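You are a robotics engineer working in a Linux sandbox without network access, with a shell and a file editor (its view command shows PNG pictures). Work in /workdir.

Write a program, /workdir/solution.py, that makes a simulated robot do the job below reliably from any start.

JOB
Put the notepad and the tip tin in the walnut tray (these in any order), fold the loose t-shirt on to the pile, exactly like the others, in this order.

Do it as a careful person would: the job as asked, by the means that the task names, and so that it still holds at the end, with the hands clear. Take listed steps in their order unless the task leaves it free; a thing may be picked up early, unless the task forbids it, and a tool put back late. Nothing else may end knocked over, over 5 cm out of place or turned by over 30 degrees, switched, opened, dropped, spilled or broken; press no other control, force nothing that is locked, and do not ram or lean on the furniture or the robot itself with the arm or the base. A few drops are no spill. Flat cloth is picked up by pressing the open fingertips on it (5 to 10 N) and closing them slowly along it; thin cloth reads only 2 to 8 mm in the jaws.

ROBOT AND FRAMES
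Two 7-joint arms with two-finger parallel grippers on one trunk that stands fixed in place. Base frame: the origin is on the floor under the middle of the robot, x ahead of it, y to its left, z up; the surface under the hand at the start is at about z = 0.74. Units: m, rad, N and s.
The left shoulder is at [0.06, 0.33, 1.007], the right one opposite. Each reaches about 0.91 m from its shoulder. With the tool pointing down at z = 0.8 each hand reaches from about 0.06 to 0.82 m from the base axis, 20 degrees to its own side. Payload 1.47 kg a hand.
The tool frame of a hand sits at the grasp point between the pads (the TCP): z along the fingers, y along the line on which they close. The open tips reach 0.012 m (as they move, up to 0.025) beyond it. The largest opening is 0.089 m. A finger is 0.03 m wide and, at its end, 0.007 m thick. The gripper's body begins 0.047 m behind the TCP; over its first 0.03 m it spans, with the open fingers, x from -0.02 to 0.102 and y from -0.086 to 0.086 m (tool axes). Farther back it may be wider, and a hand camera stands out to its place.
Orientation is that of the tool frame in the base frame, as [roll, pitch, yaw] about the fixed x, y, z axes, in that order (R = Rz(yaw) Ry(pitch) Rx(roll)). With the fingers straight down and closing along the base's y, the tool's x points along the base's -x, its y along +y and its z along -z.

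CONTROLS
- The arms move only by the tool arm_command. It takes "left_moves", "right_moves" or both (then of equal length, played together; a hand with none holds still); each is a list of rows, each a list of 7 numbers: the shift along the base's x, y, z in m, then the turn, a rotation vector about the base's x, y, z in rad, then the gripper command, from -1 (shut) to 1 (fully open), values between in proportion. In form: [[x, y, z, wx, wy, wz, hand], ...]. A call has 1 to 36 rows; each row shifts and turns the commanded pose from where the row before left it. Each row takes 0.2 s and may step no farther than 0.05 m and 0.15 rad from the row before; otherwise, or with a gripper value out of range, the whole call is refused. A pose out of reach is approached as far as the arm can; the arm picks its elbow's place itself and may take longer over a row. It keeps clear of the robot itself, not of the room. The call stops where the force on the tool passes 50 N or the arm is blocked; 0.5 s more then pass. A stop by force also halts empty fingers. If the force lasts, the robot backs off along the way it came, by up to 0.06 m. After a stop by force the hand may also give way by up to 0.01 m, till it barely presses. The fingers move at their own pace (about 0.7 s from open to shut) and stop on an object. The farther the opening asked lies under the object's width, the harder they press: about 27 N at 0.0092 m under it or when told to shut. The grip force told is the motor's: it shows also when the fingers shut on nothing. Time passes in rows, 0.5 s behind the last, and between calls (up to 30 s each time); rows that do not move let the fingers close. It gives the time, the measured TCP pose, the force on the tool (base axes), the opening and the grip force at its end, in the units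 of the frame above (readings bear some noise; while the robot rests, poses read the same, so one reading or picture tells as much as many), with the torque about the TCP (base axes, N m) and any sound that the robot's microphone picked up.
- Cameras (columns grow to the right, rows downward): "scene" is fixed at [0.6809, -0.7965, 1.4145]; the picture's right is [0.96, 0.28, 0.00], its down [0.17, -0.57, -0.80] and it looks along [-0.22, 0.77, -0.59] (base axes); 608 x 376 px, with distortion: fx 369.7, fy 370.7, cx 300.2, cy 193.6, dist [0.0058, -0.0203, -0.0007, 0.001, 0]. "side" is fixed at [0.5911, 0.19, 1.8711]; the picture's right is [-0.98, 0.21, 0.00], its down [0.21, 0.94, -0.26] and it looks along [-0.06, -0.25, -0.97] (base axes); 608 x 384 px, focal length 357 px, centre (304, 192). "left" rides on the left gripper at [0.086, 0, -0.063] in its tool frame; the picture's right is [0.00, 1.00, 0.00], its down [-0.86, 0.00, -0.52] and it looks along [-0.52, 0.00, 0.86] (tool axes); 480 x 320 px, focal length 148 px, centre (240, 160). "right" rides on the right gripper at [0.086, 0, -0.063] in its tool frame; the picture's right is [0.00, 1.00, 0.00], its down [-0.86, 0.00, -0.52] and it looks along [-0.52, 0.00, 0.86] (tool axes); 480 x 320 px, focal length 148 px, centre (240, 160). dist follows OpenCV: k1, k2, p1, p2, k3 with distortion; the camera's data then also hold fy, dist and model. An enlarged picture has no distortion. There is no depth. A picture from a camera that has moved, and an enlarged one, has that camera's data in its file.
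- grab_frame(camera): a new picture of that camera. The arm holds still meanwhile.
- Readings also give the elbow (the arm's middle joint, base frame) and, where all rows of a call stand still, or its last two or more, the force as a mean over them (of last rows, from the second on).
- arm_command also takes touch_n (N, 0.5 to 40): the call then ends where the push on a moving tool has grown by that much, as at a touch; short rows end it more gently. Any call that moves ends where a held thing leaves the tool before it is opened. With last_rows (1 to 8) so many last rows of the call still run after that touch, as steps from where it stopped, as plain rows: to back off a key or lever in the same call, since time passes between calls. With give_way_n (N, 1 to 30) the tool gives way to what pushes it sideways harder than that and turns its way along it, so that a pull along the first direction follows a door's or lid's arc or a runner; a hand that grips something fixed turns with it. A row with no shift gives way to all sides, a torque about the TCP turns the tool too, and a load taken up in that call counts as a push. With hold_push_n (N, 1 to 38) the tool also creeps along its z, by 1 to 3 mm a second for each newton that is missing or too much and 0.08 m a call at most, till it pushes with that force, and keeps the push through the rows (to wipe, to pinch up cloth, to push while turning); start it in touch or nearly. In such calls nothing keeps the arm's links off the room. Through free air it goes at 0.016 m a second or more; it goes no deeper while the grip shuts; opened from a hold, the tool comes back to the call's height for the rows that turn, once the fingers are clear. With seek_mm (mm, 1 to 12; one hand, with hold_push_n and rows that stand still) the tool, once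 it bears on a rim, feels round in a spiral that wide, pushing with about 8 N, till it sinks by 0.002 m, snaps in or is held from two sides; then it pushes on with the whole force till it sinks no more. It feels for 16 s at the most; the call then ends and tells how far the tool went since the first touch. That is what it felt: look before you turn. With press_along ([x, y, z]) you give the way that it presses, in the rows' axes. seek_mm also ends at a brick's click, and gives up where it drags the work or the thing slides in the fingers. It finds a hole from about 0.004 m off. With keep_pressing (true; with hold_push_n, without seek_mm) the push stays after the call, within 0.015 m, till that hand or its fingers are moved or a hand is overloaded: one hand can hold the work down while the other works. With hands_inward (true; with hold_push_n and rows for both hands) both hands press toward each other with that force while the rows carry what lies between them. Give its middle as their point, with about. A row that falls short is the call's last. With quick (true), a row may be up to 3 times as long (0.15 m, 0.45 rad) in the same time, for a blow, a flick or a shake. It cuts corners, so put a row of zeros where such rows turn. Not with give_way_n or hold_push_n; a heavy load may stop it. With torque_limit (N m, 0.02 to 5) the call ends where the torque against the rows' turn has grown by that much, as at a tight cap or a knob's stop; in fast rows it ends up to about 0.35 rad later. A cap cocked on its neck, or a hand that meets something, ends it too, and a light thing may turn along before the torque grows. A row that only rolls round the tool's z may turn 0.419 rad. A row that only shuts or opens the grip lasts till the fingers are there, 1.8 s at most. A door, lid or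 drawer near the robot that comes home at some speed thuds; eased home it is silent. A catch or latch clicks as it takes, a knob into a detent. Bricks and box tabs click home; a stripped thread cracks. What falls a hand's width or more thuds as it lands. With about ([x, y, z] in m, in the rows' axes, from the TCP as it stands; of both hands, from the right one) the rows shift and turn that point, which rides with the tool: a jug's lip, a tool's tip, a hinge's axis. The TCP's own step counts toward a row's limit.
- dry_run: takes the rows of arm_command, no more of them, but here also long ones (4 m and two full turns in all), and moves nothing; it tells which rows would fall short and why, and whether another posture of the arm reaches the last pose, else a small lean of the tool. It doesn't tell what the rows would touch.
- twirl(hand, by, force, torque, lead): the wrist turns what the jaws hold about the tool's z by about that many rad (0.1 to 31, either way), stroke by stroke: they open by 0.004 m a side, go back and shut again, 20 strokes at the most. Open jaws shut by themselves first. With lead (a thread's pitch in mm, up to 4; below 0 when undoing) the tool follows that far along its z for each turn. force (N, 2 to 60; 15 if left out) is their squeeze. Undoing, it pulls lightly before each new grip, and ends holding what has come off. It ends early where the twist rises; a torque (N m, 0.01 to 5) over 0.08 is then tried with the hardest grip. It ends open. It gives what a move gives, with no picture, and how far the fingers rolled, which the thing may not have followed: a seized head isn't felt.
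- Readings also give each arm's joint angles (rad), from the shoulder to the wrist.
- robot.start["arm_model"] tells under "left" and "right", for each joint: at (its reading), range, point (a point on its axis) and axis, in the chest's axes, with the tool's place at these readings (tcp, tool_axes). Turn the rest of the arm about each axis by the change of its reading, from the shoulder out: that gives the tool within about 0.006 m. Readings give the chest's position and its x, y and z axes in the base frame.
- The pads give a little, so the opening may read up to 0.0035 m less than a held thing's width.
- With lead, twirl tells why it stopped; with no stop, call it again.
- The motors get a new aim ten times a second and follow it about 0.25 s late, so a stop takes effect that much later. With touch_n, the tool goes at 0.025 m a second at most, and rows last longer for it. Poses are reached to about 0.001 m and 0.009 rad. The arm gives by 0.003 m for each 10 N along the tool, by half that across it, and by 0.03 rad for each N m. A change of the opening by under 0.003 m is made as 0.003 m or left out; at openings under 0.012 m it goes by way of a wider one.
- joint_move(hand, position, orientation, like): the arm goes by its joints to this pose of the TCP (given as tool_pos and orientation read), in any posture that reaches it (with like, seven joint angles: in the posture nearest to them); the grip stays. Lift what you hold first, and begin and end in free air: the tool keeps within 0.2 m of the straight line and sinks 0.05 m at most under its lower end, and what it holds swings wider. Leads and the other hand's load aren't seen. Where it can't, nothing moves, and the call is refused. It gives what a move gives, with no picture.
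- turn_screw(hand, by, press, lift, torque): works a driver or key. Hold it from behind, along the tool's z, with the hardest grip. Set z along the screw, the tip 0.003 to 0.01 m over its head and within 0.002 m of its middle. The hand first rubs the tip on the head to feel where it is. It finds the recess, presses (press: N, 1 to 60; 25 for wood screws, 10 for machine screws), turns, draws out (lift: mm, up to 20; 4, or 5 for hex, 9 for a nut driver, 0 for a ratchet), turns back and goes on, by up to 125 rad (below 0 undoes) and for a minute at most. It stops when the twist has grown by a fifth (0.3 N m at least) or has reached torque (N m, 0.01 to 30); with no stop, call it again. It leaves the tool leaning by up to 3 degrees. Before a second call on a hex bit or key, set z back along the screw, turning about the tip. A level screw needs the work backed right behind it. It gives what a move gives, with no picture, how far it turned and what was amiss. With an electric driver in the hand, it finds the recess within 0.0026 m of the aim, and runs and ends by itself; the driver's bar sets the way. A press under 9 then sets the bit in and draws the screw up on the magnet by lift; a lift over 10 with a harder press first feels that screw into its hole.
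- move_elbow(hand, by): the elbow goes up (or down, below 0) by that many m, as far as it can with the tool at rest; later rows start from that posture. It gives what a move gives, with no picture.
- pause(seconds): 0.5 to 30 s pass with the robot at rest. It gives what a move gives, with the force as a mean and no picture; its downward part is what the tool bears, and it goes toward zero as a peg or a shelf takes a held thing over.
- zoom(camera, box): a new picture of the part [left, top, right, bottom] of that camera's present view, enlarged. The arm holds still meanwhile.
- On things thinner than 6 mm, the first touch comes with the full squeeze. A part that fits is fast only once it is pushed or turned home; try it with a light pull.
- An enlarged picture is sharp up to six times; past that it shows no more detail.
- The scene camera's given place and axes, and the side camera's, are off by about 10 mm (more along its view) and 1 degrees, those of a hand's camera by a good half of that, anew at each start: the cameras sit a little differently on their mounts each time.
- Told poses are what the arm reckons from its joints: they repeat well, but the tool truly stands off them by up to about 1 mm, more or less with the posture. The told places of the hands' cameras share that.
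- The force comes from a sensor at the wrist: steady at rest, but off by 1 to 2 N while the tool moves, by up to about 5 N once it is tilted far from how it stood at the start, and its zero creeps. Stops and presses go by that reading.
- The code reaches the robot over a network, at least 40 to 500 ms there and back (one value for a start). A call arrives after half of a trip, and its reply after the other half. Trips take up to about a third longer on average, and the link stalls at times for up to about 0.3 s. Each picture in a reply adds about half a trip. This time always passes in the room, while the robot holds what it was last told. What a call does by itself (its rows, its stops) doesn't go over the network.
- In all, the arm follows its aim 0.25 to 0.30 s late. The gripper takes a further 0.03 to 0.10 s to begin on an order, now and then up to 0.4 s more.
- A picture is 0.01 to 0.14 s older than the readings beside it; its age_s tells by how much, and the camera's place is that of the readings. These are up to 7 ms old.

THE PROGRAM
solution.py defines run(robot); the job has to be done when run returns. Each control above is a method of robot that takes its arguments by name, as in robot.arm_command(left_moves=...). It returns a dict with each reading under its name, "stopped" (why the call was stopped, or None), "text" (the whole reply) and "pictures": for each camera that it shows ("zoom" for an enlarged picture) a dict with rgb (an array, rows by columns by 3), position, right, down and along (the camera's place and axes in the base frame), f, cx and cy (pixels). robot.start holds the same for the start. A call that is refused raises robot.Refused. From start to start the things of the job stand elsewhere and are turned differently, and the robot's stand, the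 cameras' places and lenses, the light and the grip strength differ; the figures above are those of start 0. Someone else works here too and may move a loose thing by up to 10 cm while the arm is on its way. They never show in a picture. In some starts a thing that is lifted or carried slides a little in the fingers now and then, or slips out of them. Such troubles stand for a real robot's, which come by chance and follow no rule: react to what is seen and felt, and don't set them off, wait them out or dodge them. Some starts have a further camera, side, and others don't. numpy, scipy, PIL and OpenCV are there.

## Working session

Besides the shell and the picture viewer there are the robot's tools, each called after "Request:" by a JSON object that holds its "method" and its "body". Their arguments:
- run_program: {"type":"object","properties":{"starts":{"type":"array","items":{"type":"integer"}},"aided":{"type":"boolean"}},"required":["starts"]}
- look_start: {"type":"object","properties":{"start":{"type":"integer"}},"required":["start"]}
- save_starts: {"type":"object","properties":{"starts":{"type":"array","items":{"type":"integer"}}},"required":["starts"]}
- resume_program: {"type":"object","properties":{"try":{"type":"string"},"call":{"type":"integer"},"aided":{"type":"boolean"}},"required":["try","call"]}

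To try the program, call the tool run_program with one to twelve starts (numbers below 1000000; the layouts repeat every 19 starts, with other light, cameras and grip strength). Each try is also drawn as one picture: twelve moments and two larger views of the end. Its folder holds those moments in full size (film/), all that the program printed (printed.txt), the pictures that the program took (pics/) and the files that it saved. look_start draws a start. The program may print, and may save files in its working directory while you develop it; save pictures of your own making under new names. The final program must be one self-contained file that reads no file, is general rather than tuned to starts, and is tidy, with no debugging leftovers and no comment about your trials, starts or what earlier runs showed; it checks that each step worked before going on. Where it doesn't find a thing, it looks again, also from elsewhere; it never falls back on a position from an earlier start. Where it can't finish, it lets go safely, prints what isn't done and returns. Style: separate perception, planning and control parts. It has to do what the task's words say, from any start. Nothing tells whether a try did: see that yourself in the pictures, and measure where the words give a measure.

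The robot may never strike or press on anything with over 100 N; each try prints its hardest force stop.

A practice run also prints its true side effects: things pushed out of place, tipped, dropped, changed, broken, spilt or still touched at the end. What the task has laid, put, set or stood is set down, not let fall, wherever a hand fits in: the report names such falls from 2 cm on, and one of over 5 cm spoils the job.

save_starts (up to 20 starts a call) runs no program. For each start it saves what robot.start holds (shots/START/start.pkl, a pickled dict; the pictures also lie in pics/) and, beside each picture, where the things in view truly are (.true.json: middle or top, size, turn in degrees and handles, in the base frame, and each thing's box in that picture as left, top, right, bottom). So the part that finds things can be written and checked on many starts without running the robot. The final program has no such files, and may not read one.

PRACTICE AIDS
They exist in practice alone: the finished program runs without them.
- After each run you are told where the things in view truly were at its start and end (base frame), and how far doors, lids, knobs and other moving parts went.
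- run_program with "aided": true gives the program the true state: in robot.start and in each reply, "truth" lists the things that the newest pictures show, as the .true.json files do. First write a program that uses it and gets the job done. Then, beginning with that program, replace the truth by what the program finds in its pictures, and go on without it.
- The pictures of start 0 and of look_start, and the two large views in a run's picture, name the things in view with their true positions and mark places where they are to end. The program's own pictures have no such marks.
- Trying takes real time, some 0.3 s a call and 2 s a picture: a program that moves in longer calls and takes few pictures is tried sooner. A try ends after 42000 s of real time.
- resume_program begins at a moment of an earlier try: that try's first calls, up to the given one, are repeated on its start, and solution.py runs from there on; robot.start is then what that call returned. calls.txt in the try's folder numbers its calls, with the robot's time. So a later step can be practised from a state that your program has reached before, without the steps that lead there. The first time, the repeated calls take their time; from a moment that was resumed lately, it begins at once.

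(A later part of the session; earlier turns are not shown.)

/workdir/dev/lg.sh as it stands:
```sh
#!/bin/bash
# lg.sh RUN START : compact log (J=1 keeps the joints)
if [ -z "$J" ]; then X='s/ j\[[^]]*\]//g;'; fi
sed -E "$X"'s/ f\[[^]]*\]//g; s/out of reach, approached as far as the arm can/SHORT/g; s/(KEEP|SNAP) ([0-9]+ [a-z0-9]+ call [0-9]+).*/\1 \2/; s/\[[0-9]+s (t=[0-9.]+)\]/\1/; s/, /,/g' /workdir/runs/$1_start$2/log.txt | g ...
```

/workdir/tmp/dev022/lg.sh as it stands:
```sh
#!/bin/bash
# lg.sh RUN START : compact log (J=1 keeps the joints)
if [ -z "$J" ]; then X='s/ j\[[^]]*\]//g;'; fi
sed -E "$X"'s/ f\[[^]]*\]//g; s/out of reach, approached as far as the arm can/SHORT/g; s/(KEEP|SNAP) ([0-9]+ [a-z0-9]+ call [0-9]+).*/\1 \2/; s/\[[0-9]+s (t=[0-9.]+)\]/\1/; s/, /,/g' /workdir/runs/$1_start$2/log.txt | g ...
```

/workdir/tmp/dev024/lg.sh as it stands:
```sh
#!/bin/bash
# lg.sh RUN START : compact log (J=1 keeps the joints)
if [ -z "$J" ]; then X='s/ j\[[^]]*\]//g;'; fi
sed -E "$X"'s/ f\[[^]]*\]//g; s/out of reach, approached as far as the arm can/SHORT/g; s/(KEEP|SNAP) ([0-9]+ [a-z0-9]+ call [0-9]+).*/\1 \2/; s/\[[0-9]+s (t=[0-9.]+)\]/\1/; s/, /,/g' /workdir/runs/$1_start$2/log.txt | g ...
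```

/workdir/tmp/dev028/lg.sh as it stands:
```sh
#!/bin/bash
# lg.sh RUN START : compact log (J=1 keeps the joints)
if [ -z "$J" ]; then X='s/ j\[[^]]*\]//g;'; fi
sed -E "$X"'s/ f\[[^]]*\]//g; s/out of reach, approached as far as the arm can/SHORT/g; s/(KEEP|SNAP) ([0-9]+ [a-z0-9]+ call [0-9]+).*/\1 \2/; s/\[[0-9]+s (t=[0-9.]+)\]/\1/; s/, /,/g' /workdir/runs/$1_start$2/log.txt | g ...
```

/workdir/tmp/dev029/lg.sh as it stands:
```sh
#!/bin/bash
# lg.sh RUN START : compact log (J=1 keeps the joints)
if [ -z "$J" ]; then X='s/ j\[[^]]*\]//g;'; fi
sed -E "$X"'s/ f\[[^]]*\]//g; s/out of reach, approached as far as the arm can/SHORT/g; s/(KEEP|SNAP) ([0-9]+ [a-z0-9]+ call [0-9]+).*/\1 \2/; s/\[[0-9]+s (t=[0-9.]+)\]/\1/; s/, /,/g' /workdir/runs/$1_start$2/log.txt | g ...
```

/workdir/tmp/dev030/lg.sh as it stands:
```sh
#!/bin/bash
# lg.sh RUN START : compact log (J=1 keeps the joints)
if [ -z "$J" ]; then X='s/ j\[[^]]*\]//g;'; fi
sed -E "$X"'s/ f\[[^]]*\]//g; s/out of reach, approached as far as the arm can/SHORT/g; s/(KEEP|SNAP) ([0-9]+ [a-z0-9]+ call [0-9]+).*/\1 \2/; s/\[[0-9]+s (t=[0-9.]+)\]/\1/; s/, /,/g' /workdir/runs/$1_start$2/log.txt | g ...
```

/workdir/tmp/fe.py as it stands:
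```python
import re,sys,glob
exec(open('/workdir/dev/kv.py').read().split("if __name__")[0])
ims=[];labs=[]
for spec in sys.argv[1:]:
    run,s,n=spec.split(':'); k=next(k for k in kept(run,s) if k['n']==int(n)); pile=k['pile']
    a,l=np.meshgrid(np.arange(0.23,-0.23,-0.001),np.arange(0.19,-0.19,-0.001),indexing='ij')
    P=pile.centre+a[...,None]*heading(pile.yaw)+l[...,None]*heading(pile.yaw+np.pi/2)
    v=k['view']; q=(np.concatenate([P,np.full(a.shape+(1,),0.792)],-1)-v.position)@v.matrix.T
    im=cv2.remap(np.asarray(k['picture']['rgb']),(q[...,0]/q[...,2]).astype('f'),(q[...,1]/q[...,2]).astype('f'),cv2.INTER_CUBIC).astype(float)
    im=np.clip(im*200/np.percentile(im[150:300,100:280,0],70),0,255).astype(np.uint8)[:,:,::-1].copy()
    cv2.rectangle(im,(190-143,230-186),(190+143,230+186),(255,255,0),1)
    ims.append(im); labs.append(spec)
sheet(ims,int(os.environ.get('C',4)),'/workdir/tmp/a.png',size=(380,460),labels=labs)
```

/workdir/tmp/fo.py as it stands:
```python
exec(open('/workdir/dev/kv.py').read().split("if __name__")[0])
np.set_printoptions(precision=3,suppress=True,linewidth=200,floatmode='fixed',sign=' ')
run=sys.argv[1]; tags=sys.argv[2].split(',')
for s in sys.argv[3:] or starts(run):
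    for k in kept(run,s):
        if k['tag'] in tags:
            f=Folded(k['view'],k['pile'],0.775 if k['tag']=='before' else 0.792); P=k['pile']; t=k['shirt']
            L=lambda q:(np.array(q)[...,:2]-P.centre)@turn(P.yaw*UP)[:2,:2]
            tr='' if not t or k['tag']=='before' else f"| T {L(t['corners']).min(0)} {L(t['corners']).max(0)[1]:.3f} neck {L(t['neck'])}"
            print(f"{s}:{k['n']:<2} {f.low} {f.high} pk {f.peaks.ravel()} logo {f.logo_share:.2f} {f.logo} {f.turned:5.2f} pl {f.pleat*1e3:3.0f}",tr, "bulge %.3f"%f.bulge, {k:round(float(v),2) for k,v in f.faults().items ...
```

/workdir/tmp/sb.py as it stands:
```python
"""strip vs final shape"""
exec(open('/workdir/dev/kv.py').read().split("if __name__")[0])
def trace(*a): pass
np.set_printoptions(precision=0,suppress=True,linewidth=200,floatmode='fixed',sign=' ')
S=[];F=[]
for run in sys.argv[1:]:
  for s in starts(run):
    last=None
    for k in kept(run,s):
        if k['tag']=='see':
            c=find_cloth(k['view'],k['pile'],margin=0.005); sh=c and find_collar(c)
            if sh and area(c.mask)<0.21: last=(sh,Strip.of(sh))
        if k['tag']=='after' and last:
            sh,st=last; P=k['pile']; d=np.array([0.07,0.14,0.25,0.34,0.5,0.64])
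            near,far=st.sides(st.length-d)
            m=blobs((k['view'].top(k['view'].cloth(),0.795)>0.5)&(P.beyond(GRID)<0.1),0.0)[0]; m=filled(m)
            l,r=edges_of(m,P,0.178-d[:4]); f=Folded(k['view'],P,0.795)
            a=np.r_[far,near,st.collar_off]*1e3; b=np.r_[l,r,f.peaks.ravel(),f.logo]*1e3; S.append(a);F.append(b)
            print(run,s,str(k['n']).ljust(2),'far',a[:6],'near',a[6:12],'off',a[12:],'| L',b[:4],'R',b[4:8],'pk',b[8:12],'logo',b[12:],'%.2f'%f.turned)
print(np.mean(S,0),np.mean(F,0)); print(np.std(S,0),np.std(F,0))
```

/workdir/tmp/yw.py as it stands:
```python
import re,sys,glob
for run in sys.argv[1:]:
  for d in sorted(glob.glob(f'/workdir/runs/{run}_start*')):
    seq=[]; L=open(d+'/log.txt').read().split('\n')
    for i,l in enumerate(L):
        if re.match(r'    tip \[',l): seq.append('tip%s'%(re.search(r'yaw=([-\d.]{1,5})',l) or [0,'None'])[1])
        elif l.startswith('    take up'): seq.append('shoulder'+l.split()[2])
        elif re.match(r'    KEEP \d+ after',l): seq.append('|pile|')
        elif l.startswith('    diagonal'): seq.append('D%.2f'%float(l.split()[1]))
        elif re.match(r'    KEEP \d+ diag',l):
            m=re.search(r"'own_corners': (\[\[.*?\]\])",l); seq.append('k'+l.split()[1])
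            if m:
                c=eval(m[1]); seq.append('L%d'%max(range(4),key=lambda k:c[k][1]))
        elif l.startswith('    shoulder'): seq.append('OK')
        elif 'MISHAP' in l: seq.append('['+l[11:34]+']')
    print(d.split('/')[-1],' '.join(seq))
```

```bash
cd /workdir; python3 tmp/yw.py 030; python3 tmp/fo.py 030 after | sed 's/| T.*\] bulge/ bulge/'; python3 tmp/sb.py 030; python3 tmp/fe.py $(python3 tmp/fo.py 030 after | awk '{print "030:"$1}')
```

```text
030_start101 tip1.009 D0.73 k6 L1 OK |pile|
030_start104 tip0.687 D0.72 k6 L1 D0.77 k10 L1 OK |pile|
030_start106 tip0.880 D0.74 k6 L1 OK |pile| tip-0.83 D0.72 k20 L1 OK [the first tuck spoilt i]
030_start107 tip1.078 D0.73 k6 L1 OK |pile|
030_start109 tip1.152 D0.69 k6 L1 OK |pile| tip-1.33 D0.77 k21 L1 OK |pile|
030_start110 tip1.478 D0.74 k6 L1 OK |pile|
030_start112 tip0.899 D0.72 k6 L1 OK |pile|
030_start113 tip1.241 D0.69 k6 L1 OK |pile|
030_start128 tip1.160 D0.69 k6 L1 D0.69 k10 L1 D0.78 k14 L1 OK |pile|
030_start97 tip1.023 D0.70 k6 L1 OK |pile| tip-1.40 D0.71 k20 L1 OK [it does not lie flat]
030_start98 tip1.156 D0.70 k6 L1 OK |pile| tip1.070 D0.76 k20 L1 OK [it does not lie flat]
030_start99 tip1.073 D0.74 k6 L1 OK |pile| tip1.067 D0.77 k20 L0 D0.70 k24 L0 OK [it does not lie flat]
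97:11 [-0.191 -0.156] [ 0.176  0.168] pk [ 0.176  0.085  0.173 -0.067] logo 0.96 [-0.010  0.006] -0.02 pl  16  bulge 0.004 {'reaches over the pile': 1.24, 'is too wide': 1.72}
98:11 [-0.189 -0.144] [ 0.177  0.133] pk [ 0.177  0.009  0.172 -0.001] logo 1.00 [-0.024 -0.005] -0.08 pl  35  bulge 0.006 {'has its collar crumpled': 3.75, 'is pleated': 0.87}
99:11 [-0.194 -0.141] [ 0.171  0.155] pk [ 0.171  0.074  0.165 -0.074] logo 0.99 [-0.018  0.002] -0.02 pl  20  bulge 0.006 {}
101:11 [-0.192 -0.152] [ 0.177  0.147] pk [ 0.177  0.073  0.166 -0.076] logo 0.94 [-0.014  0.005] -0.04 pl  12  bulge 0.002 {}
104:15 [-0.194 -0.152] [ 0.179  0.141] pk [ 0.179  0.068  0.176 -0.073] logo 0.95 [-0.012  0.003] -0.04 pl  18  bulge 0.005 {}
106:11 [-0.188 -0.167] [ 0.182  0.141] pk [ 0.182  0.060  0.175 -0.086] logo 1.05 [-0.012 -0.001] -0.08 pl  15  bulge 0.006 {'reaches over the pile': 1.18, 'is too wide': 0.98}
107:11 [-0.197 -0.148] [ 0.172  0.145] pk [ 0.172  0.091  0.170 -0.058] logo 0.96 [-0.014  0.011]  0.03 pl  22  bulge 0.003 {}
109:12 [-0.191 -0.157] [ 0.188  0.156] pk [ 0.176  0.088  0.188 -0.054] logo 0.92 [-0.007  0.002]  0.05 pl  14  bulge 0.003 {'is too wide': 1.22}
109:27 [-0.190 -0.142] [ 0.176  0.148] pk [ 0.176  0.058  0.169 -0.086] logo 0.93 [-0.014 -0.008] -0.02 pl  16  bulge 0.005 {}
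110:11 [-0.192 -0.150] [ 0.174  0.152] pk [ 0.174  0.074  0.168 -0.073] logo 0.88 [-0.018  0.007] -0.03 pl  11  bulge 0.003 {}
112:12 [-0.193 -0.146] [ 0.173  0.151] pk [ 0.173  0.080  0.173 -0.062] logo 0.94 [-0.014  0.004] -0.02 pl  14  bulge 0.004 {}
113:11 [-0.189 -0.140] [ 0.175  0.160] pk [ 0.175  0.072  0.172 -0.081] logo 0.99 [-0.014  0.001] -0.02 pl  16  bulge 0.004 {'reaches over the pile': 0.86}
128:20 [-0.187 -0.142] [ 0.176  0.160] pk [ 0.176  0.062  0.171 -0.080] logo 1.02 [-0.015 -0.006] -0.02 pl  13  bulge 0.005 {}
030 97 11 far [ 138.  134.  129.  130.  138.  147.] near [ 133.  130.  128.  132.  137.  142.] off [ 9.] | L [ 165.  159.  143.  131.] R [ 154.  148.  140.  132.] pk [175.  83. 171. -65.] logo [-10.   6.] -0.02
030 98 11 far [ 123.  125.  123.  127.  131.  134.] near [ 133.  128.  123.  121.  130.  135.] off [-6.] | L [ 132.  132.  124.  126.] R [ 140.  141.  131.  127.] pk [175.   9. 171.  -1.] logo [-23.  -5.] -0.08
030 99 11 far [ 138.  135.  129.  132.  138.  143.] near [ 131.  129.  131.  133.  138.  145.] off [ 7.] | L [ 152.  147.  136.  130.] R [ 140.  139.  132.  130.] pk [170.  74. 165. -74.] logo [-18.   3.] -0.02
030 101 11 far [ 140.  137.  131.  135.  138.  144.] near [ 135.  134.  132.  134.  139.  141.] off [ 9.] | L [ 145.  145.  138.  137.] R [ 150.  148.  140.  127.] pk [175.  74. 166. -74.] logo [-14.   5.] -0.04
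030 104 15 far [ 140.  137.  134.  135.  141.  142.] near [ 143.  138.  135.  135.  138.  145.] off [ 11.] | L [ 134.  141.  135.  136.] R [ 151.  150.  143.  133.] pk [178.  66. 174. -73.] logo [-12.   3.] -0.03
030 106 11 far [ 132.  134.  131.  133.  138.  143.] near [ 138.  135.  132.  134.  138.  141.] off [ 5.] | L [ 133.  140.  136.  133.] R [ 165.  159.  144.  133.] pk [180.  58. 174. -84.] logo [-13.  -1.] -0.08
030 107 11 far [ 142.  138.  133.  138.  141.  142.] near [ 136.  134.  134.  139.  142.  147.] off [ 15.] | L [ 144.  142.  142.  138.] R [ 146.  144.  137.  140.] pk [171.  91. 169. -55.] logo [-14.  11.] 0.03
030 109 12 far [ 125.  127.  114.  113.  123.  143.] near [ 118.  118.  117.  116.  128.  132.] off [ 5.] | L [ 153.  151.  134.  128.] R [ 136.  156.  145.  129.] pk [175.  86. 187. -55.] logo [-7.  3.] 0.04
030 109 27 far [ 125.  127.  125.  128.  133.  134.] near [ 128.  126.  126.  127.  132.  130.] off [-2.] | L [ 141.  147.  132.  130.] R [ 138.  138.  133.  127.] pk [174.  58. 167. -86.] logo [-13.  -8.] -0.00
030 110 11 far [ 135.  136.  132.  134.  138.  143.] near [ 138.  135.  135.  133.  137.  143.] off [ 7.] | L [ 149.  145.  136.  134.] R [ 146.  146.  139.  131.] pk [172.  73. 168. -71.] logo [-18.   6.] -0.03
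030 112 12 far [ 141.  136.  132.  133.  136.  141.] near [ 133.  133.  133.  134.  136.  140.] off [ 12.] | L [ 150.  146.  137.  133.] R [ 145.  142.  137.  137.] pk [172.  80. 171. -62.] logo [-14.   4.] -0.01
030 113 11 far [ 131.  130.  127.  129.  133.  139.] near [ 132.  131.  128.  132.  133.  136.] off [ 3.] | L [ 160.  153.  139.  129.] R [ 139.  138.  133.  127.] pk [174.  72. 170. -79.] logo [-14.   1.] -0.02
030 128 20 far [ 122.  120.  114.  115.  120.  122.] near [ 121.  117.  115.  116.  119.  131.] off [-2.] | L [ 158.  150.  132.  130.] R [ 141.  127.  127.  123.] pk [174.  64. 169. -80.] logo [-15.  -7.] -0.02
[ 133.  132.  127.  129.  134.  140.  132.  130.  128.  130.  134.  139.    6.] [147. 146. 136. 132. 145. 144. 137. 130. 174.  68. 171. -66. -14.   2.]
[ 7.  5.  6.  7.  6.  6.  7.  6.  6.  7.  6.  5.  6.] [ 10.   6.   5.   3.   8.   8.   5.   4.   3.  20.   5.  21.   4.   5.]
```

View /workdir/tmp/a.png

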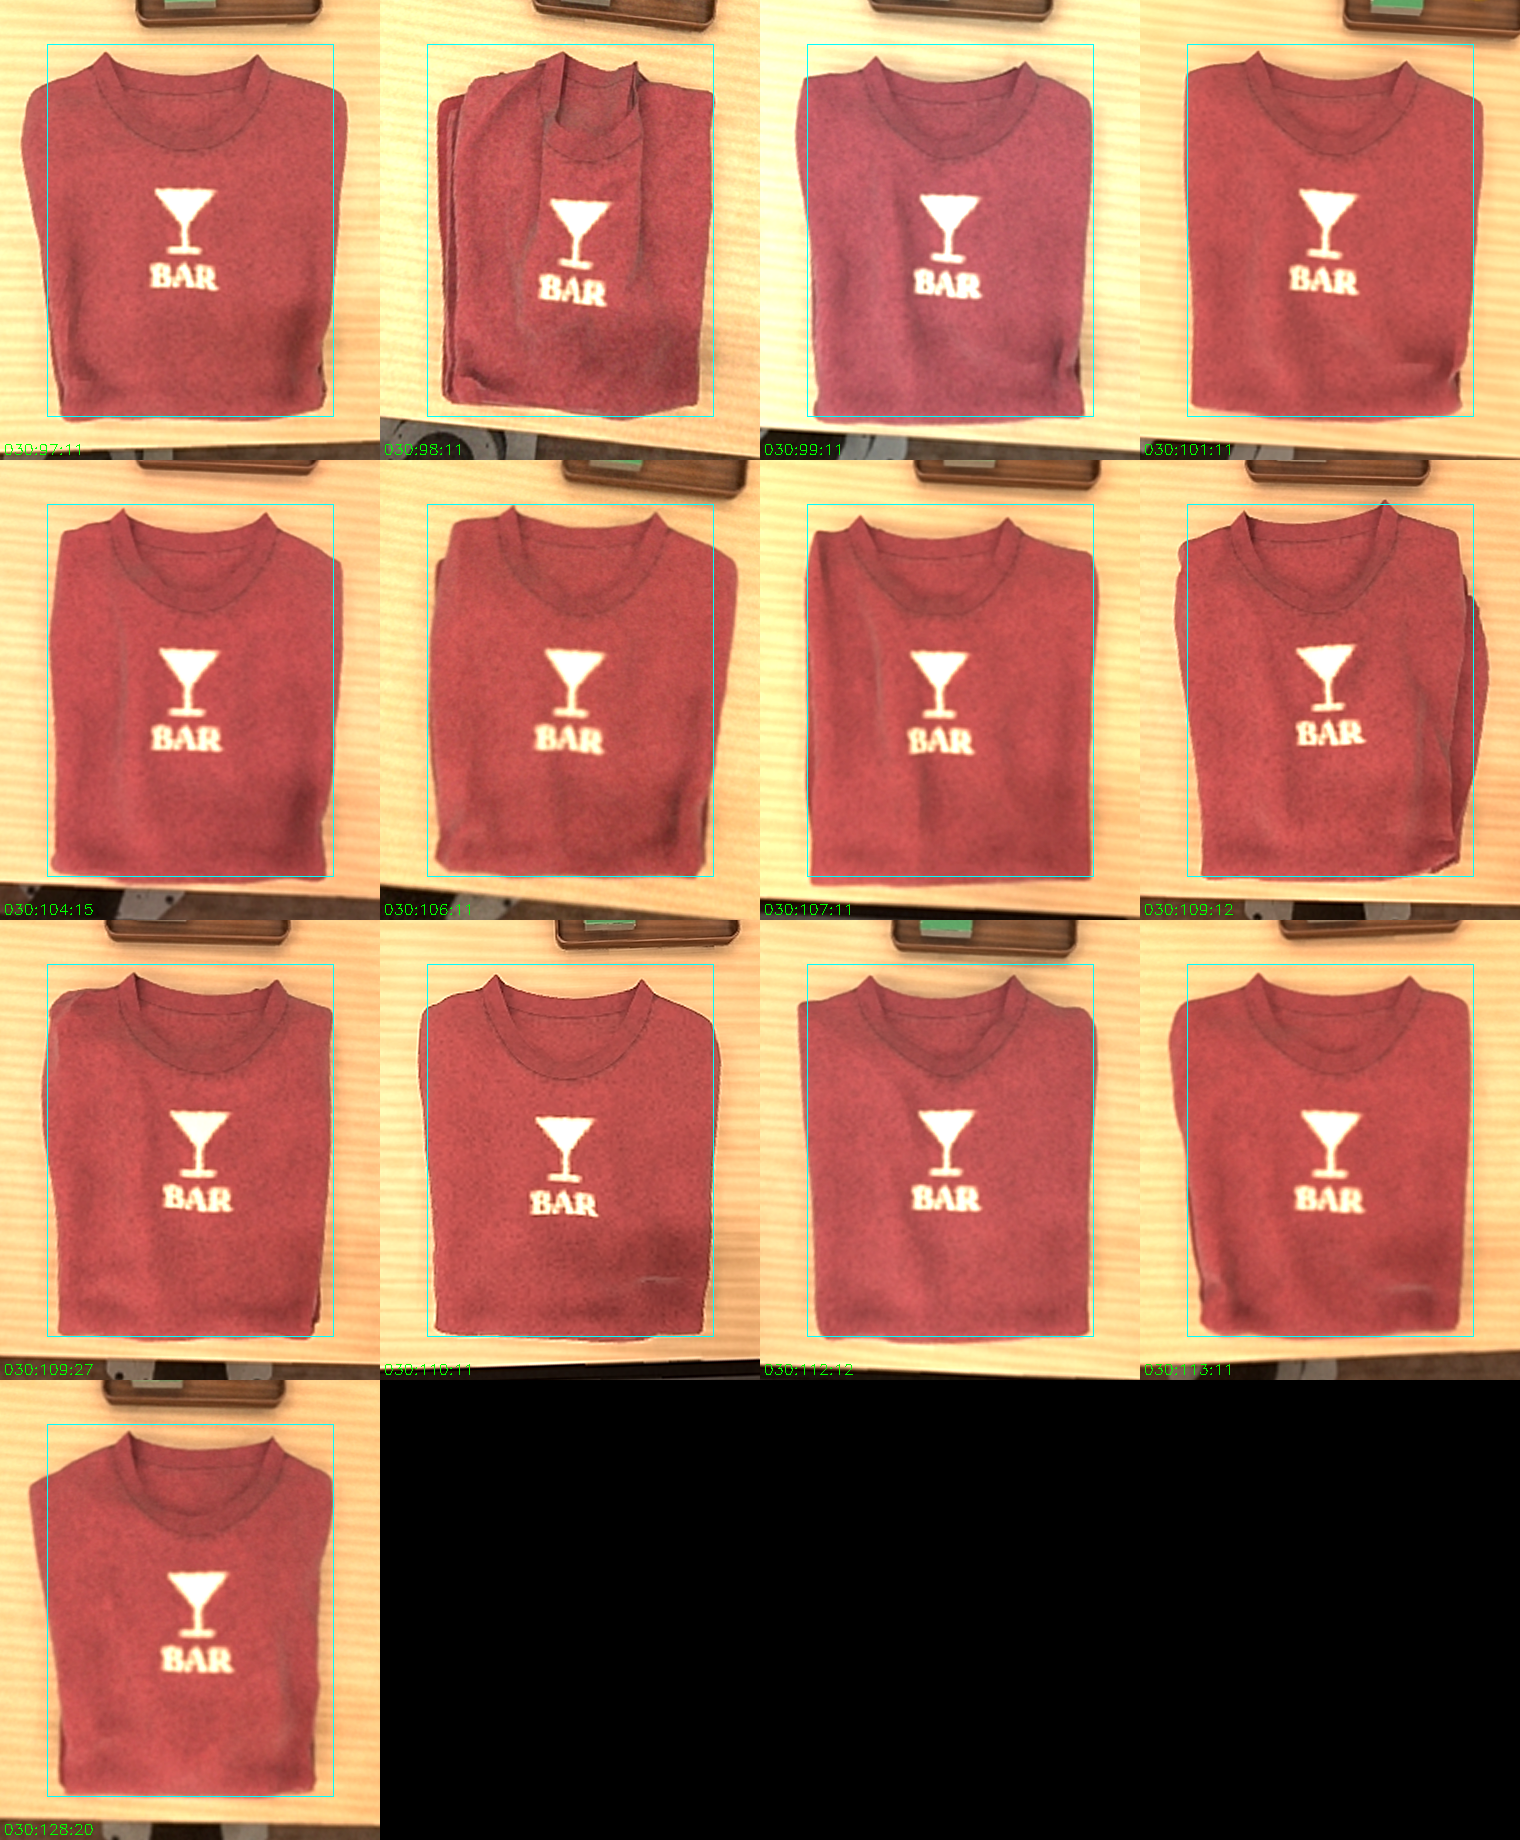

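```bash
cd /workdir; for s in 97 98 99 106 109; do ls runs/030_start$s/k*.pkl | xargs -n1 basename | tr '\n' ' '; echo; done; C=5 python3 dev/kv.py 030 x 97:13,16,19,20,21 98:13,16,19,20,21 99:16,19,20,24,25 106:16,19,20,21,22 109:14,17,20,21,22
```

```text
k01_before.pkl k02_see.pkl k05_line.pkl k06_diag.pkl k07_see.pkl k08_see.pkl k09_see.pkl k11_after.pkl k13_see.pkl k16_see.pkl k19_line.pkl k20_diag.pkl k21_see.pkl 
k01_before.pkl k02_see.pkl k05_line.pkl k06_diag.pkl k07_see.pkl k08_see.pkl k09_see.pkl k11_after.pkl k13_see.pkl k16_see.pkl k19_line.pkl k20_diag.pkl k21_see.pkl 
k01_before.pkl k02_see.pkl k05_line.pkl k06_diag.pkl k07_see.pkl k08_see.pkl k09_see.pkl k11_after.pkl k13_see.pkl k16_see.pkl k19_line.pkl k20_diag.pkl k23_line.pkl k24_diag.pkl k25_see.pkl 
k01_before.pkl k02_see.pkl k05_line.pkl k06_diag.pkl k07_see.pkl k08_see.pkl k09_see.pkl k11_after.pkl k13_see.pkl k16_see.pkl k19_line.pkl k20_diag.pkl k21_see.pkl k22_see.pkl 
k01_before.pkl k02_see.pkl k05_line.pkl k06_diag.pkl k07_see.pkl k08_see.pkl k09_see.pkl k10_see.pkl k12_after.pkl k14_see.pkl k17_see.pkl k20_line.pkl k21_diag.pkl k22_see.pkl k23_see.pkl k24_see.pkl k25_see.pkl k27_after.pkl 
```

View /workdir/tmp/a.png

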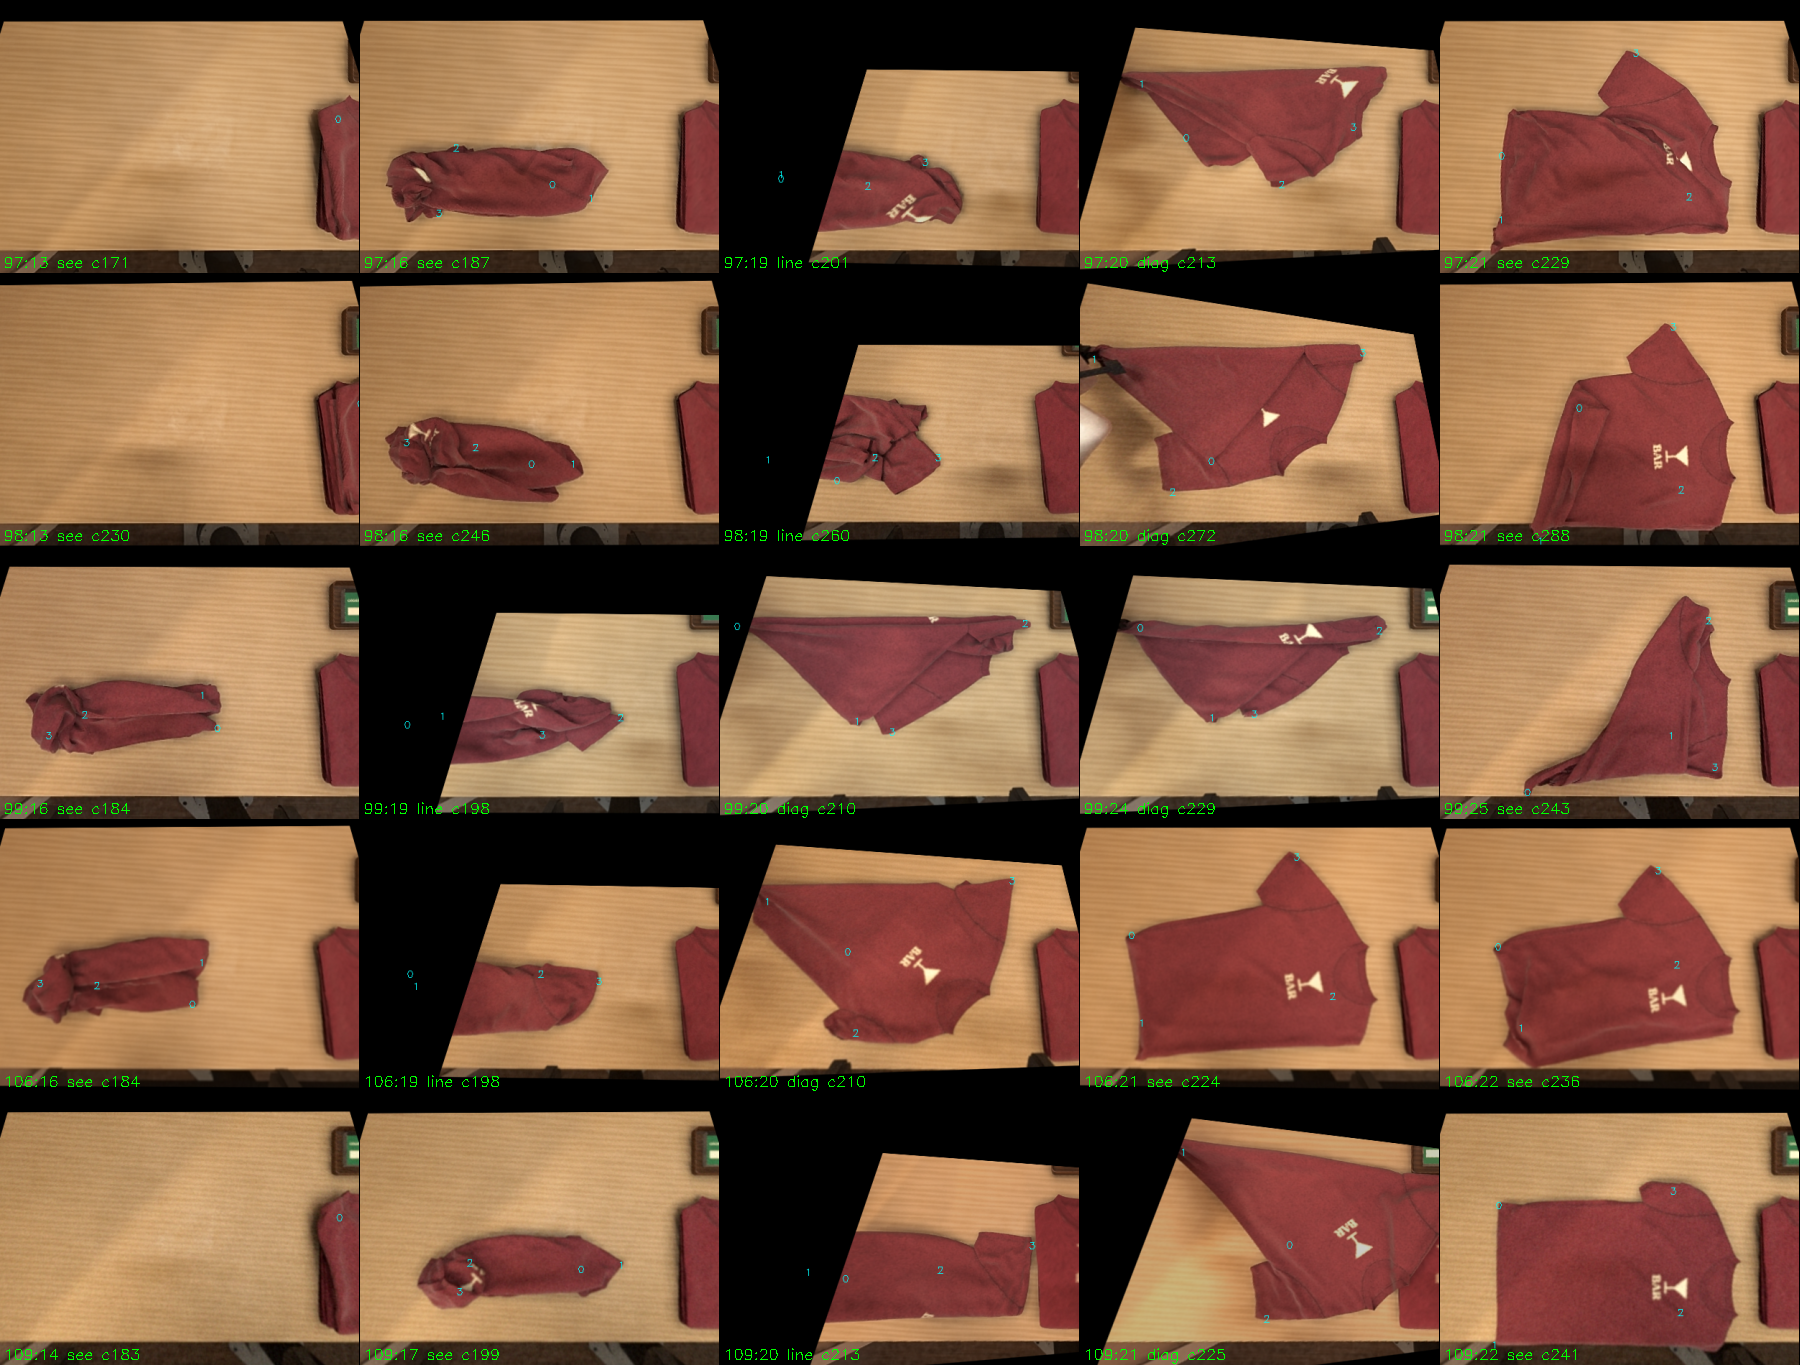

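```bash
cd /workdir; dev/lg.sh 030 98 | sed -n '20,125p' | cut -c1-210 | sed -E 's/\| \[0.3[56][0-9]*,0.3[23][0-9]*,1.[23][0-9]*\] w0.08[0-9]* //'
```

```text
34 t=40.4  | [0.673,-0.244,1.176] w0.0888
    tip tin Box(centre=([ 0.664,-0.285]),size=(0.05,0.048),yaw=1.5707) 0.78 Box(centre=([ 0.913,-0.289]),size=(0.126,0.198),yaw=0.0)
36 t=43.8  | [0.596,-0.285,0.922] w0.0780
38 t=45.3  | [0.667,-0.286,0.846] w0.0780
39 t=49.6 touch | [0.665,-0.287,0.799] w0.0780
    floor 0.7770 True Box(centre=([ 0.666,-0.287]),size=(0.0466,0.0466),yaw=2.3561)
40 t=52.2  | [0.666,-0.286,0.808] w0.0492
41 t=53.3  | [0.666,-0.286,0.82] w0.0492
43 t=54.9 stopped in row 4 (right hand): the held thing left the tool; the commanded pose is now the measured one | [0.796,-0.313,0.819] w0.0428
44 t=57.1  | [0.796,-0.313,0.92] w0.0548
45 t=59.8  | [0.36,-0.33,1.299] w0.0544
46 t=61.4  | [0.713,-0.243,1.176] w0.0888
48 t=62.8  | [0.674,-0.244,1.175] w0.0884
    tip tin Box(centre=([ 0.704,-0.297]),size=(0.05,0.048),yaw=1.5707) 0.78 Box(centre=([ 0.908,-0.287]),size=(0.1239,0.1939),yaw=0.0)
50 t=64.8  | [0.639,-0.298,0.922] w0.0776
52 t=66.3  | [0.705,-0.297,0.846] w0.0776
53 t=70.7 touch | [0.705,-0.297,0.799] w0.0776
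    floor 0.7771 True Box(centre=([ 0.705,-0.298]),size=(0.048,0.046),yaw=1.5707)
54 t=72.5  | [0.704,-0.299,0.808] w0.0496
55 t=73.4  | [0.705,-0.298,0.821] w0.0496
57 t=75.4  | [0.908,-0.337,0.822] w0.0496
58 t=80.1 touch | [0.908,-0.337,0.772] w0.0496
    foot 0.7410
59 t=82.1  | [0.908,-0.337,0.862] w0.0624
60 t=84.4  | [0.715,-0.242,1.17] w0.0884
62 t=86.3  | [0.672,-0.243,1.178] w0.0884
    tip tin Box(centre=([ 0.906,-0.337]),size=(0.05,0.048),yaw=1.5707) 0.74 Box(centre=([ 0.911,-0.288]),size=(0.126,0.196),yaw=0.0)
64 t=87.5  | [0.713,-0.242,1.174] w0.0884
66 t=88.8  | [0.673,-0.244,1.177] w0.0884
    notepad Box(centre=([ 0.549,-0.219]),size=(0.0841,0.0556),yaw=0.3217) 0.78 Box(centre=([ 0.909,-0.288]),size=(0.1259,0.1959),yaw=0.0)
68 t=92.6  | [0.485,-0.24,0.899] w0.0836
70 t=95.1  | [0.546,-0.22,0.824] w0.0836
71 t=97.9 touch | [0.546,-0.22,0.8] w0.0836
    floor 0.7794 True Box(centre=([ 0.547,-0.219]),size=(0.0828,0.0537),yaw=0.3217)
72 t=100.2  | [0.548,-0.219,0.81] w0.0552
73 t=101.1  | [0.548,-0.219,0.82] w0.0552
75 t=104.5  right hand SHORT: row 7 (row 7: joint 1 at its end (1 is at the shoulder); short by 0.046 m and 0.035 rad) | [0.817,-0.241,0.819] w0.0552
76 t=106.4 touch | [0.818,-0.241,0.81] w0.0552
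    foot 0.7793
77 t=107.2  right hand SHORT: row 1 (row 1: joint 1 at its end (1 is at the shoulder); short by 0.044 m and 0.0 rad) | [0.819,-0.242,0.81] w0.0552
79 t=108.8  right hand SHORT: row 1 (row 1: joint 1 at its end (1 is at the shoulder); short by 0.045 m and 0.035 rad) | [0.819,-0.242,0.81] w0.0552
80 t=109.9 touch | [0.82,-0.242,0.809] w0.0552
    foot 0.7786
81 t=110.9  right hand SHORT: row 1 (row 1: joint 1 at its end (1 is at the shoulder); short by 0.044 m and 0.0 rad) | [0.82,-0.243,0.809] w0.0552
83 t=112.2  right hand SHORT: row 1 (row 1: joint 1 at its end (1 is at the shoulder); short by 0.044 m and 0.035 rad) | [0.821,-0.241,0.809] w0.0552
84 t=113.3 touch | [0.821,-0.242,0.809] w0.0552
    foot 0.7784
85 t=114.7  right hand SHORT: row 1 (row 1: joint 1 at its end (1 is at the shoulder); short by 0.044 m and 0.0 rad) | [0.821,-0.242,0.809] w0.0552
86 t=115.8 touch | [0.822,-0.243,0.808] w0.0552
87 t=117.7  right hand SHORT: row 5 (row 5: joint 1 at its end (1 is at the shoulder); short by 0.023 m and 0.0 rad) | [0.819,-0.242,0.853] w0.0672
88 t=123.8  | [0.36,-0.33,1.3] w0.0672
89 t=125.4  | [0.712,-0.244,1.176] w0.0888
91 t=126.7  | [0.674,-0.243,1.175] w0.0888
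    notepad Box(centre=([ 0.843,-0.25 ]),size=(0.0872,0.0586),yaw=0.0906) 0.74 Box(centre=([ 0.906,-0.287]),size=(0.128,0.194),yaw=0.0)
93 t=128.4  | [0.778,-0.255,0.864] w0.0828
95 t=130.1  | [0.837,-0.254,0.777] w0.0828
96 t=131.4 touch | [0.837,-0.254,0.776] w0.0828
    floor 0.7553 True Box(centre=([ 0.839,-0.252]),size=(0.0843,0.0566),yaw=0.0906)
97 t=133.6  | [0.837,-0.253,0.876] w0.0888
98 t=137.0  | [0.36,-0.33,1.3] w0.0888
99 t=138.6  | [0.713,-0.243,1.176] w0.0888
101 t=140.5  | [0.674,-0.244,1.173] w0.0888
    notepad Box(centre=([ 0.846,-0.251]),size=(0.0882,0.0586),yaw=0.0949) 0.74 Box(centre=([ 0.903,-0.288]),size=(0.13,0.196),yaw=0.0)
103 t=142.2  | [0.782,-0.256,0.865] w0.0828
105 t=144.5  | [0.839,-0.252,0.781] w0.0828
106 t=146.0 touch | [0.839,-0.251,0.778] w0.0828
    floor 0.7576 True Box(centre=([ 0.841,-0.251]),size=(0.0863,0.0576),yaw=0.1106)
107 t=148.1  | [0.84,-0.252,0.877] w0.0888
108 t=150.8  | [0.36,-0.33,1.301] w0.0888
109 t=153.3  | [0.714,-0.243,1.173] w0.0888
111 t=154.4  | [0.673,-0.244,1.176] w0.0888
    notepad Box(centre=([ 0.832,-0.222]),size=(0.0880,0.0568),yaw=0.0831) 0.74 Box(centre=([ 0.909,-0.288]),size=(0.13,0.196),yaw=0.0)
113 t=156.1  | [0.766,-0.227,0.866] w0.0828
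115 t=158.5  | [0.832,-0.219,0.778] w0.0828
116 t=160.2 touch | [0.832,-0.219,0.77] w0.0832
    floor 0.7495 True Box(centre=([ 0.834,-0.219]),size=(0.0933,0.0585),yaw=0.0665)
117 t=162.1  | [0.834,-0.218,0.78] w0.0552
118 t=163.8  | [0.833,-0.22,0.817] w0.0552
120 t=165.1  | [0.909,-0.248,0.822] w0.0552
121 t=169.0 touch | [0.909,-0.248,0.782] w0.0552
    foot 0.7521
122 t=171.7  | [0.909,-0.246,0.875] w0.0672
123 t=173.0  | [0.714,-0.244,1.168] w0.0888
125 t=174.9  | [0.673,-0.243,1.179] w0.0888
    notepad Box(centre=([ 0.905,-0.246]),size=(0.082,0.056),yaw=0.0) 0.74 Box(centre=([ 0.918,-0.287]),size=(0.128,0.202),yaw=0.0)
127 t=177.1  | [0.553,-0.256,1.179] w0.0888
    KEEP 1 before call 129
130 t=179.2  | [0.546,-0.258,1.159] w0.0888
132 t=181.2  | [0.546,-0.258,1.209] w0.0888
133 t=182.9  | [0.596,0.281,1.256] w0.0888 | [0.546,-0.259,1.209] w0.0888
134 t=184.4  | [0.596,0.281,1.256] w0.0888 | [0.48,-0.361,1.15] w0.0888
    KEEP 2 see call 135
136 t=185.8  | [0.58,0.389,1.138] w0.0888 | [0.48,-0.36,1.15] w0.0888
    dry ok
139 t=188.5  | [0.608,0.408,0.821] w0.0456 | [0.48,-0.36,1.15] w0.0888
140 t=192.1  | [0.605,0.408,0.767] w0.0456 | [0.48,-0.36,1.15] w0.0888
141 t=194.9  | [0.607,0.409,0.767] w0.0040 | [0.48,-0.36,1.15] w0.0888
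142 t=195.8  | [0.605,0.408,0.781] w0.0040 | [0.48,-0.36,1.15] w0.0888
    tip [0.604 0.589] Stance(xy=([0.606,0.408]),yaw=1.1568,lean=0.0) inward -1.9847
    TRY -1 1.5707
143 t=200.3  | [0.578,-0.04,1.571] w0.0036 | [0.48,-0.36,1.15] w0.0888
    TOP 3 call 144 [[-0.04,-0.112,-0.432],[0.005,-0.018,0.009],[0.002,-0.027,-0.515],[0.032,-0.1,-0.757]]
145 t=202.7  | [0.579,-0.04,1.57] w0.0036 | [0.48,-0.36,1.15] w0.0888
    TOP 4 call 146 [[-0.038,-0.03,-0.445],[0.004,-0.017,0.01],[0.023,0.019,-0.516],[0.078,-0.031,-0.762]]
147 t=207.8  | [0.578,0.619,1.131] w0.0032 | [0.48,-0.36,1.15] w0.0888
148 t=209.3  | [0.578,0.62,1.131] w0.0032 | [0.549,0.021,1.106] w0.0888
```

```bash
cd /workdir; for s in 97 98 99 106 109; do dev/lg.sh 030 $s | grep -A16 "FAULTS" | head -17 | tail -11 | cut -c1-150 | sed -E 's/\| \[0.4[78][0-9]*,-0.3[56][0-9]*,1.1[0-9]*\] w0.08[0-9]*//'; echo; done
```

```text
173 t=279.2  | [0.682,-0.225,0.867] w0.0402 
174 t=282.5  | [0.683,-0.225,0.819] w0.0402 
175 t=292.3  left hand SHORT: row 6 (row 6: the arm is stretched; short by 0.0 m and 0.0 rad) | [0.7,-0.232,0.81] w0.0074 
176 t=293.7  | [0.7,-0.229,0.819] w0.0020 
177 t=299.0  | [0.528,-0.087,1.57] w0.0020 
    TOP 14 call 178 [[0.001,-0.003,-0.631],[-0.079,-0.063,-0.668],[0.121,-0.029,-0.377],[-0.041,-0.033,-0.274]]
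179 t=301.2  | [0.529,-0.087,1.57] w0.0020 
    TOP 15 call 180 [[-0.006,0.005,-0.63],[-0.085,-0.049,-0.667],[0.118,-0.03,-0.378],[-0.043,-0.032,-0.274]]
181 t=306.0  | [0.528,0.569,1.13] w0.0020 
182 t=308.8  | [0.528,0.57,0.823] w0.0020 
183 t=311.0  | [0.528,0.57,0.923] w0.0601 

232 t=387.3  | [0.715,-0.178,0.871] w0.0396 
233 t=390.9  | [0.716,-0.176,0.816] w0.0396 
234 t=399.8  | [0.728,-0.178,0.812] w0.0072 
235 t=401.2  | [0.726,-0.176,0.822] w0.0040 
236 t=406.3  | [0.578,-0.04,1.57] w0.0036 
    TOP 14 call 237 [[-0.012,0.052,-0.566],[-0.024,-0.055,-0.682],[0.047,0.007,-0.423],[0.085,-0.038,-0.12]]
238 t=408.7  | [0.578,-0.04,1.57] w0.0036 
    TOP 15 call 239 [[-0.02,0.009,-0.571],[-0.047,-0.104,-0.677],[0.037,-0.02,-0.426],[0.083,-0.04,-0.121]]
240 t=413.8  | [0.578,0.618,1.13] w0.0032 
241 t=416.0  | [0.578,0.618,0.823] w0.0032 
242 t=419.0  | [0.578,0.619,0.922] w0.0596 

170 t=286.6  | [0.616,-0.218,0.868] w0.0396 
171 t=289.2  | [0.616,-0.218,0.82] w0.0396 
172 t=297.0  | [0.624,-0.219,0.812] w0.0077 
173 t=298.4  | [0.623,-0.219,0.824] w0.0033 
174 t=303.7  | [0.478,-0.085,1.57] w0.0033 
    TOP 14 call 175 [[0.006,-0.1,-0.597],[0.096,-0.02,-0.64],[-0.006,0.0,-0.386],[-0.043,0.003,-0.241]]
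176 t=305.9  | [0.478,-0.085,1.57] w0.0033 
    TOP 15 call 177 [[-0.001,-0.114,-0.596],[0.074,-0.016,-0.642],[-0.017,-0.01,-0.387],[-0.047,-0.002,-0.242]]
178 t=310.9  | [0.478,0.574,1.13] w0.0029 
179 t=313.7  | [0.478,0.575,0.823] w0.0033 
180 t=316.2  | [0.478,0.575,0.922] w0.0601 

170 t=309.0  | [0.57,-0.195,0.868] w0.0400 
171 t=311.8  | [0.57,-0.195,0.816] w0.0400 
172 t=315.1  | [0.573,-0.196,0.813] w0.0032 
173 t=316.2  | [0.571,-0.195,0.826] w0.0032 
174 t=321.4  | [0.45,-0.059,1.571] w0.0027 
    TOP 14 call 175 [[-0.03,-0.04,-0.556],[0.083,0.024,-0.641],[-0.021,0.004,-0.392],[-0.018,0.054,-0.219]]
176 t=323.9  | [0.45,-0.059,1.571] w0.0027 
    TOP 15 call 177 [[-0.036,-0.078,-0.555],[0.084,-0.052,-0.644],[-0.017,-0.022,-0.395],[-0.011,0.042,-0.224]]
178 t=329.1  | [0.451,0.599,1.13] w0.0024 
179 t=331.3  | [0.451,0.598,0.824] w0.0024 
180 t=334.4  | [0.451,0.599,0.922] w0.0596 

185 t=396.0  | [0.624,0.082,0.868] w0.0399 
186 t=399.2  | [0.624,0.086,0.812] w0.0399 
187 t=406.3  | [0.626,0.088,0.812] w0.0080 
188 t=408.0  | [0.624,0.086,0.826] w0.0035 
189 t=412.9  | [0.475,0.11,1.57] w0.0032 
    TOP 15 call 190 [[0.013,-0.01,-0.616],[0.048,-0.092,-0.662],[0.032,0.022,-0.389],[-0.078,-0.021,-0.273]]
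191 t=415.9  | [0.475,0.11,1.57] w0.0032 
    TOP 16 call 192 [[0.002,-0.017,-0.615],[0.025,-0.102,-0.662],[0.026,0.012,-0.39],[-0.082,-0.024,-0.272]]
193 t=420.8  | [0.476,0.771,1.133] w0.0032 
194 t=423.2  | [0.476,0.771,0.822] w0.0032 
195 t=426.1  | [0.476,0.77,0.92] w0.0605 
```

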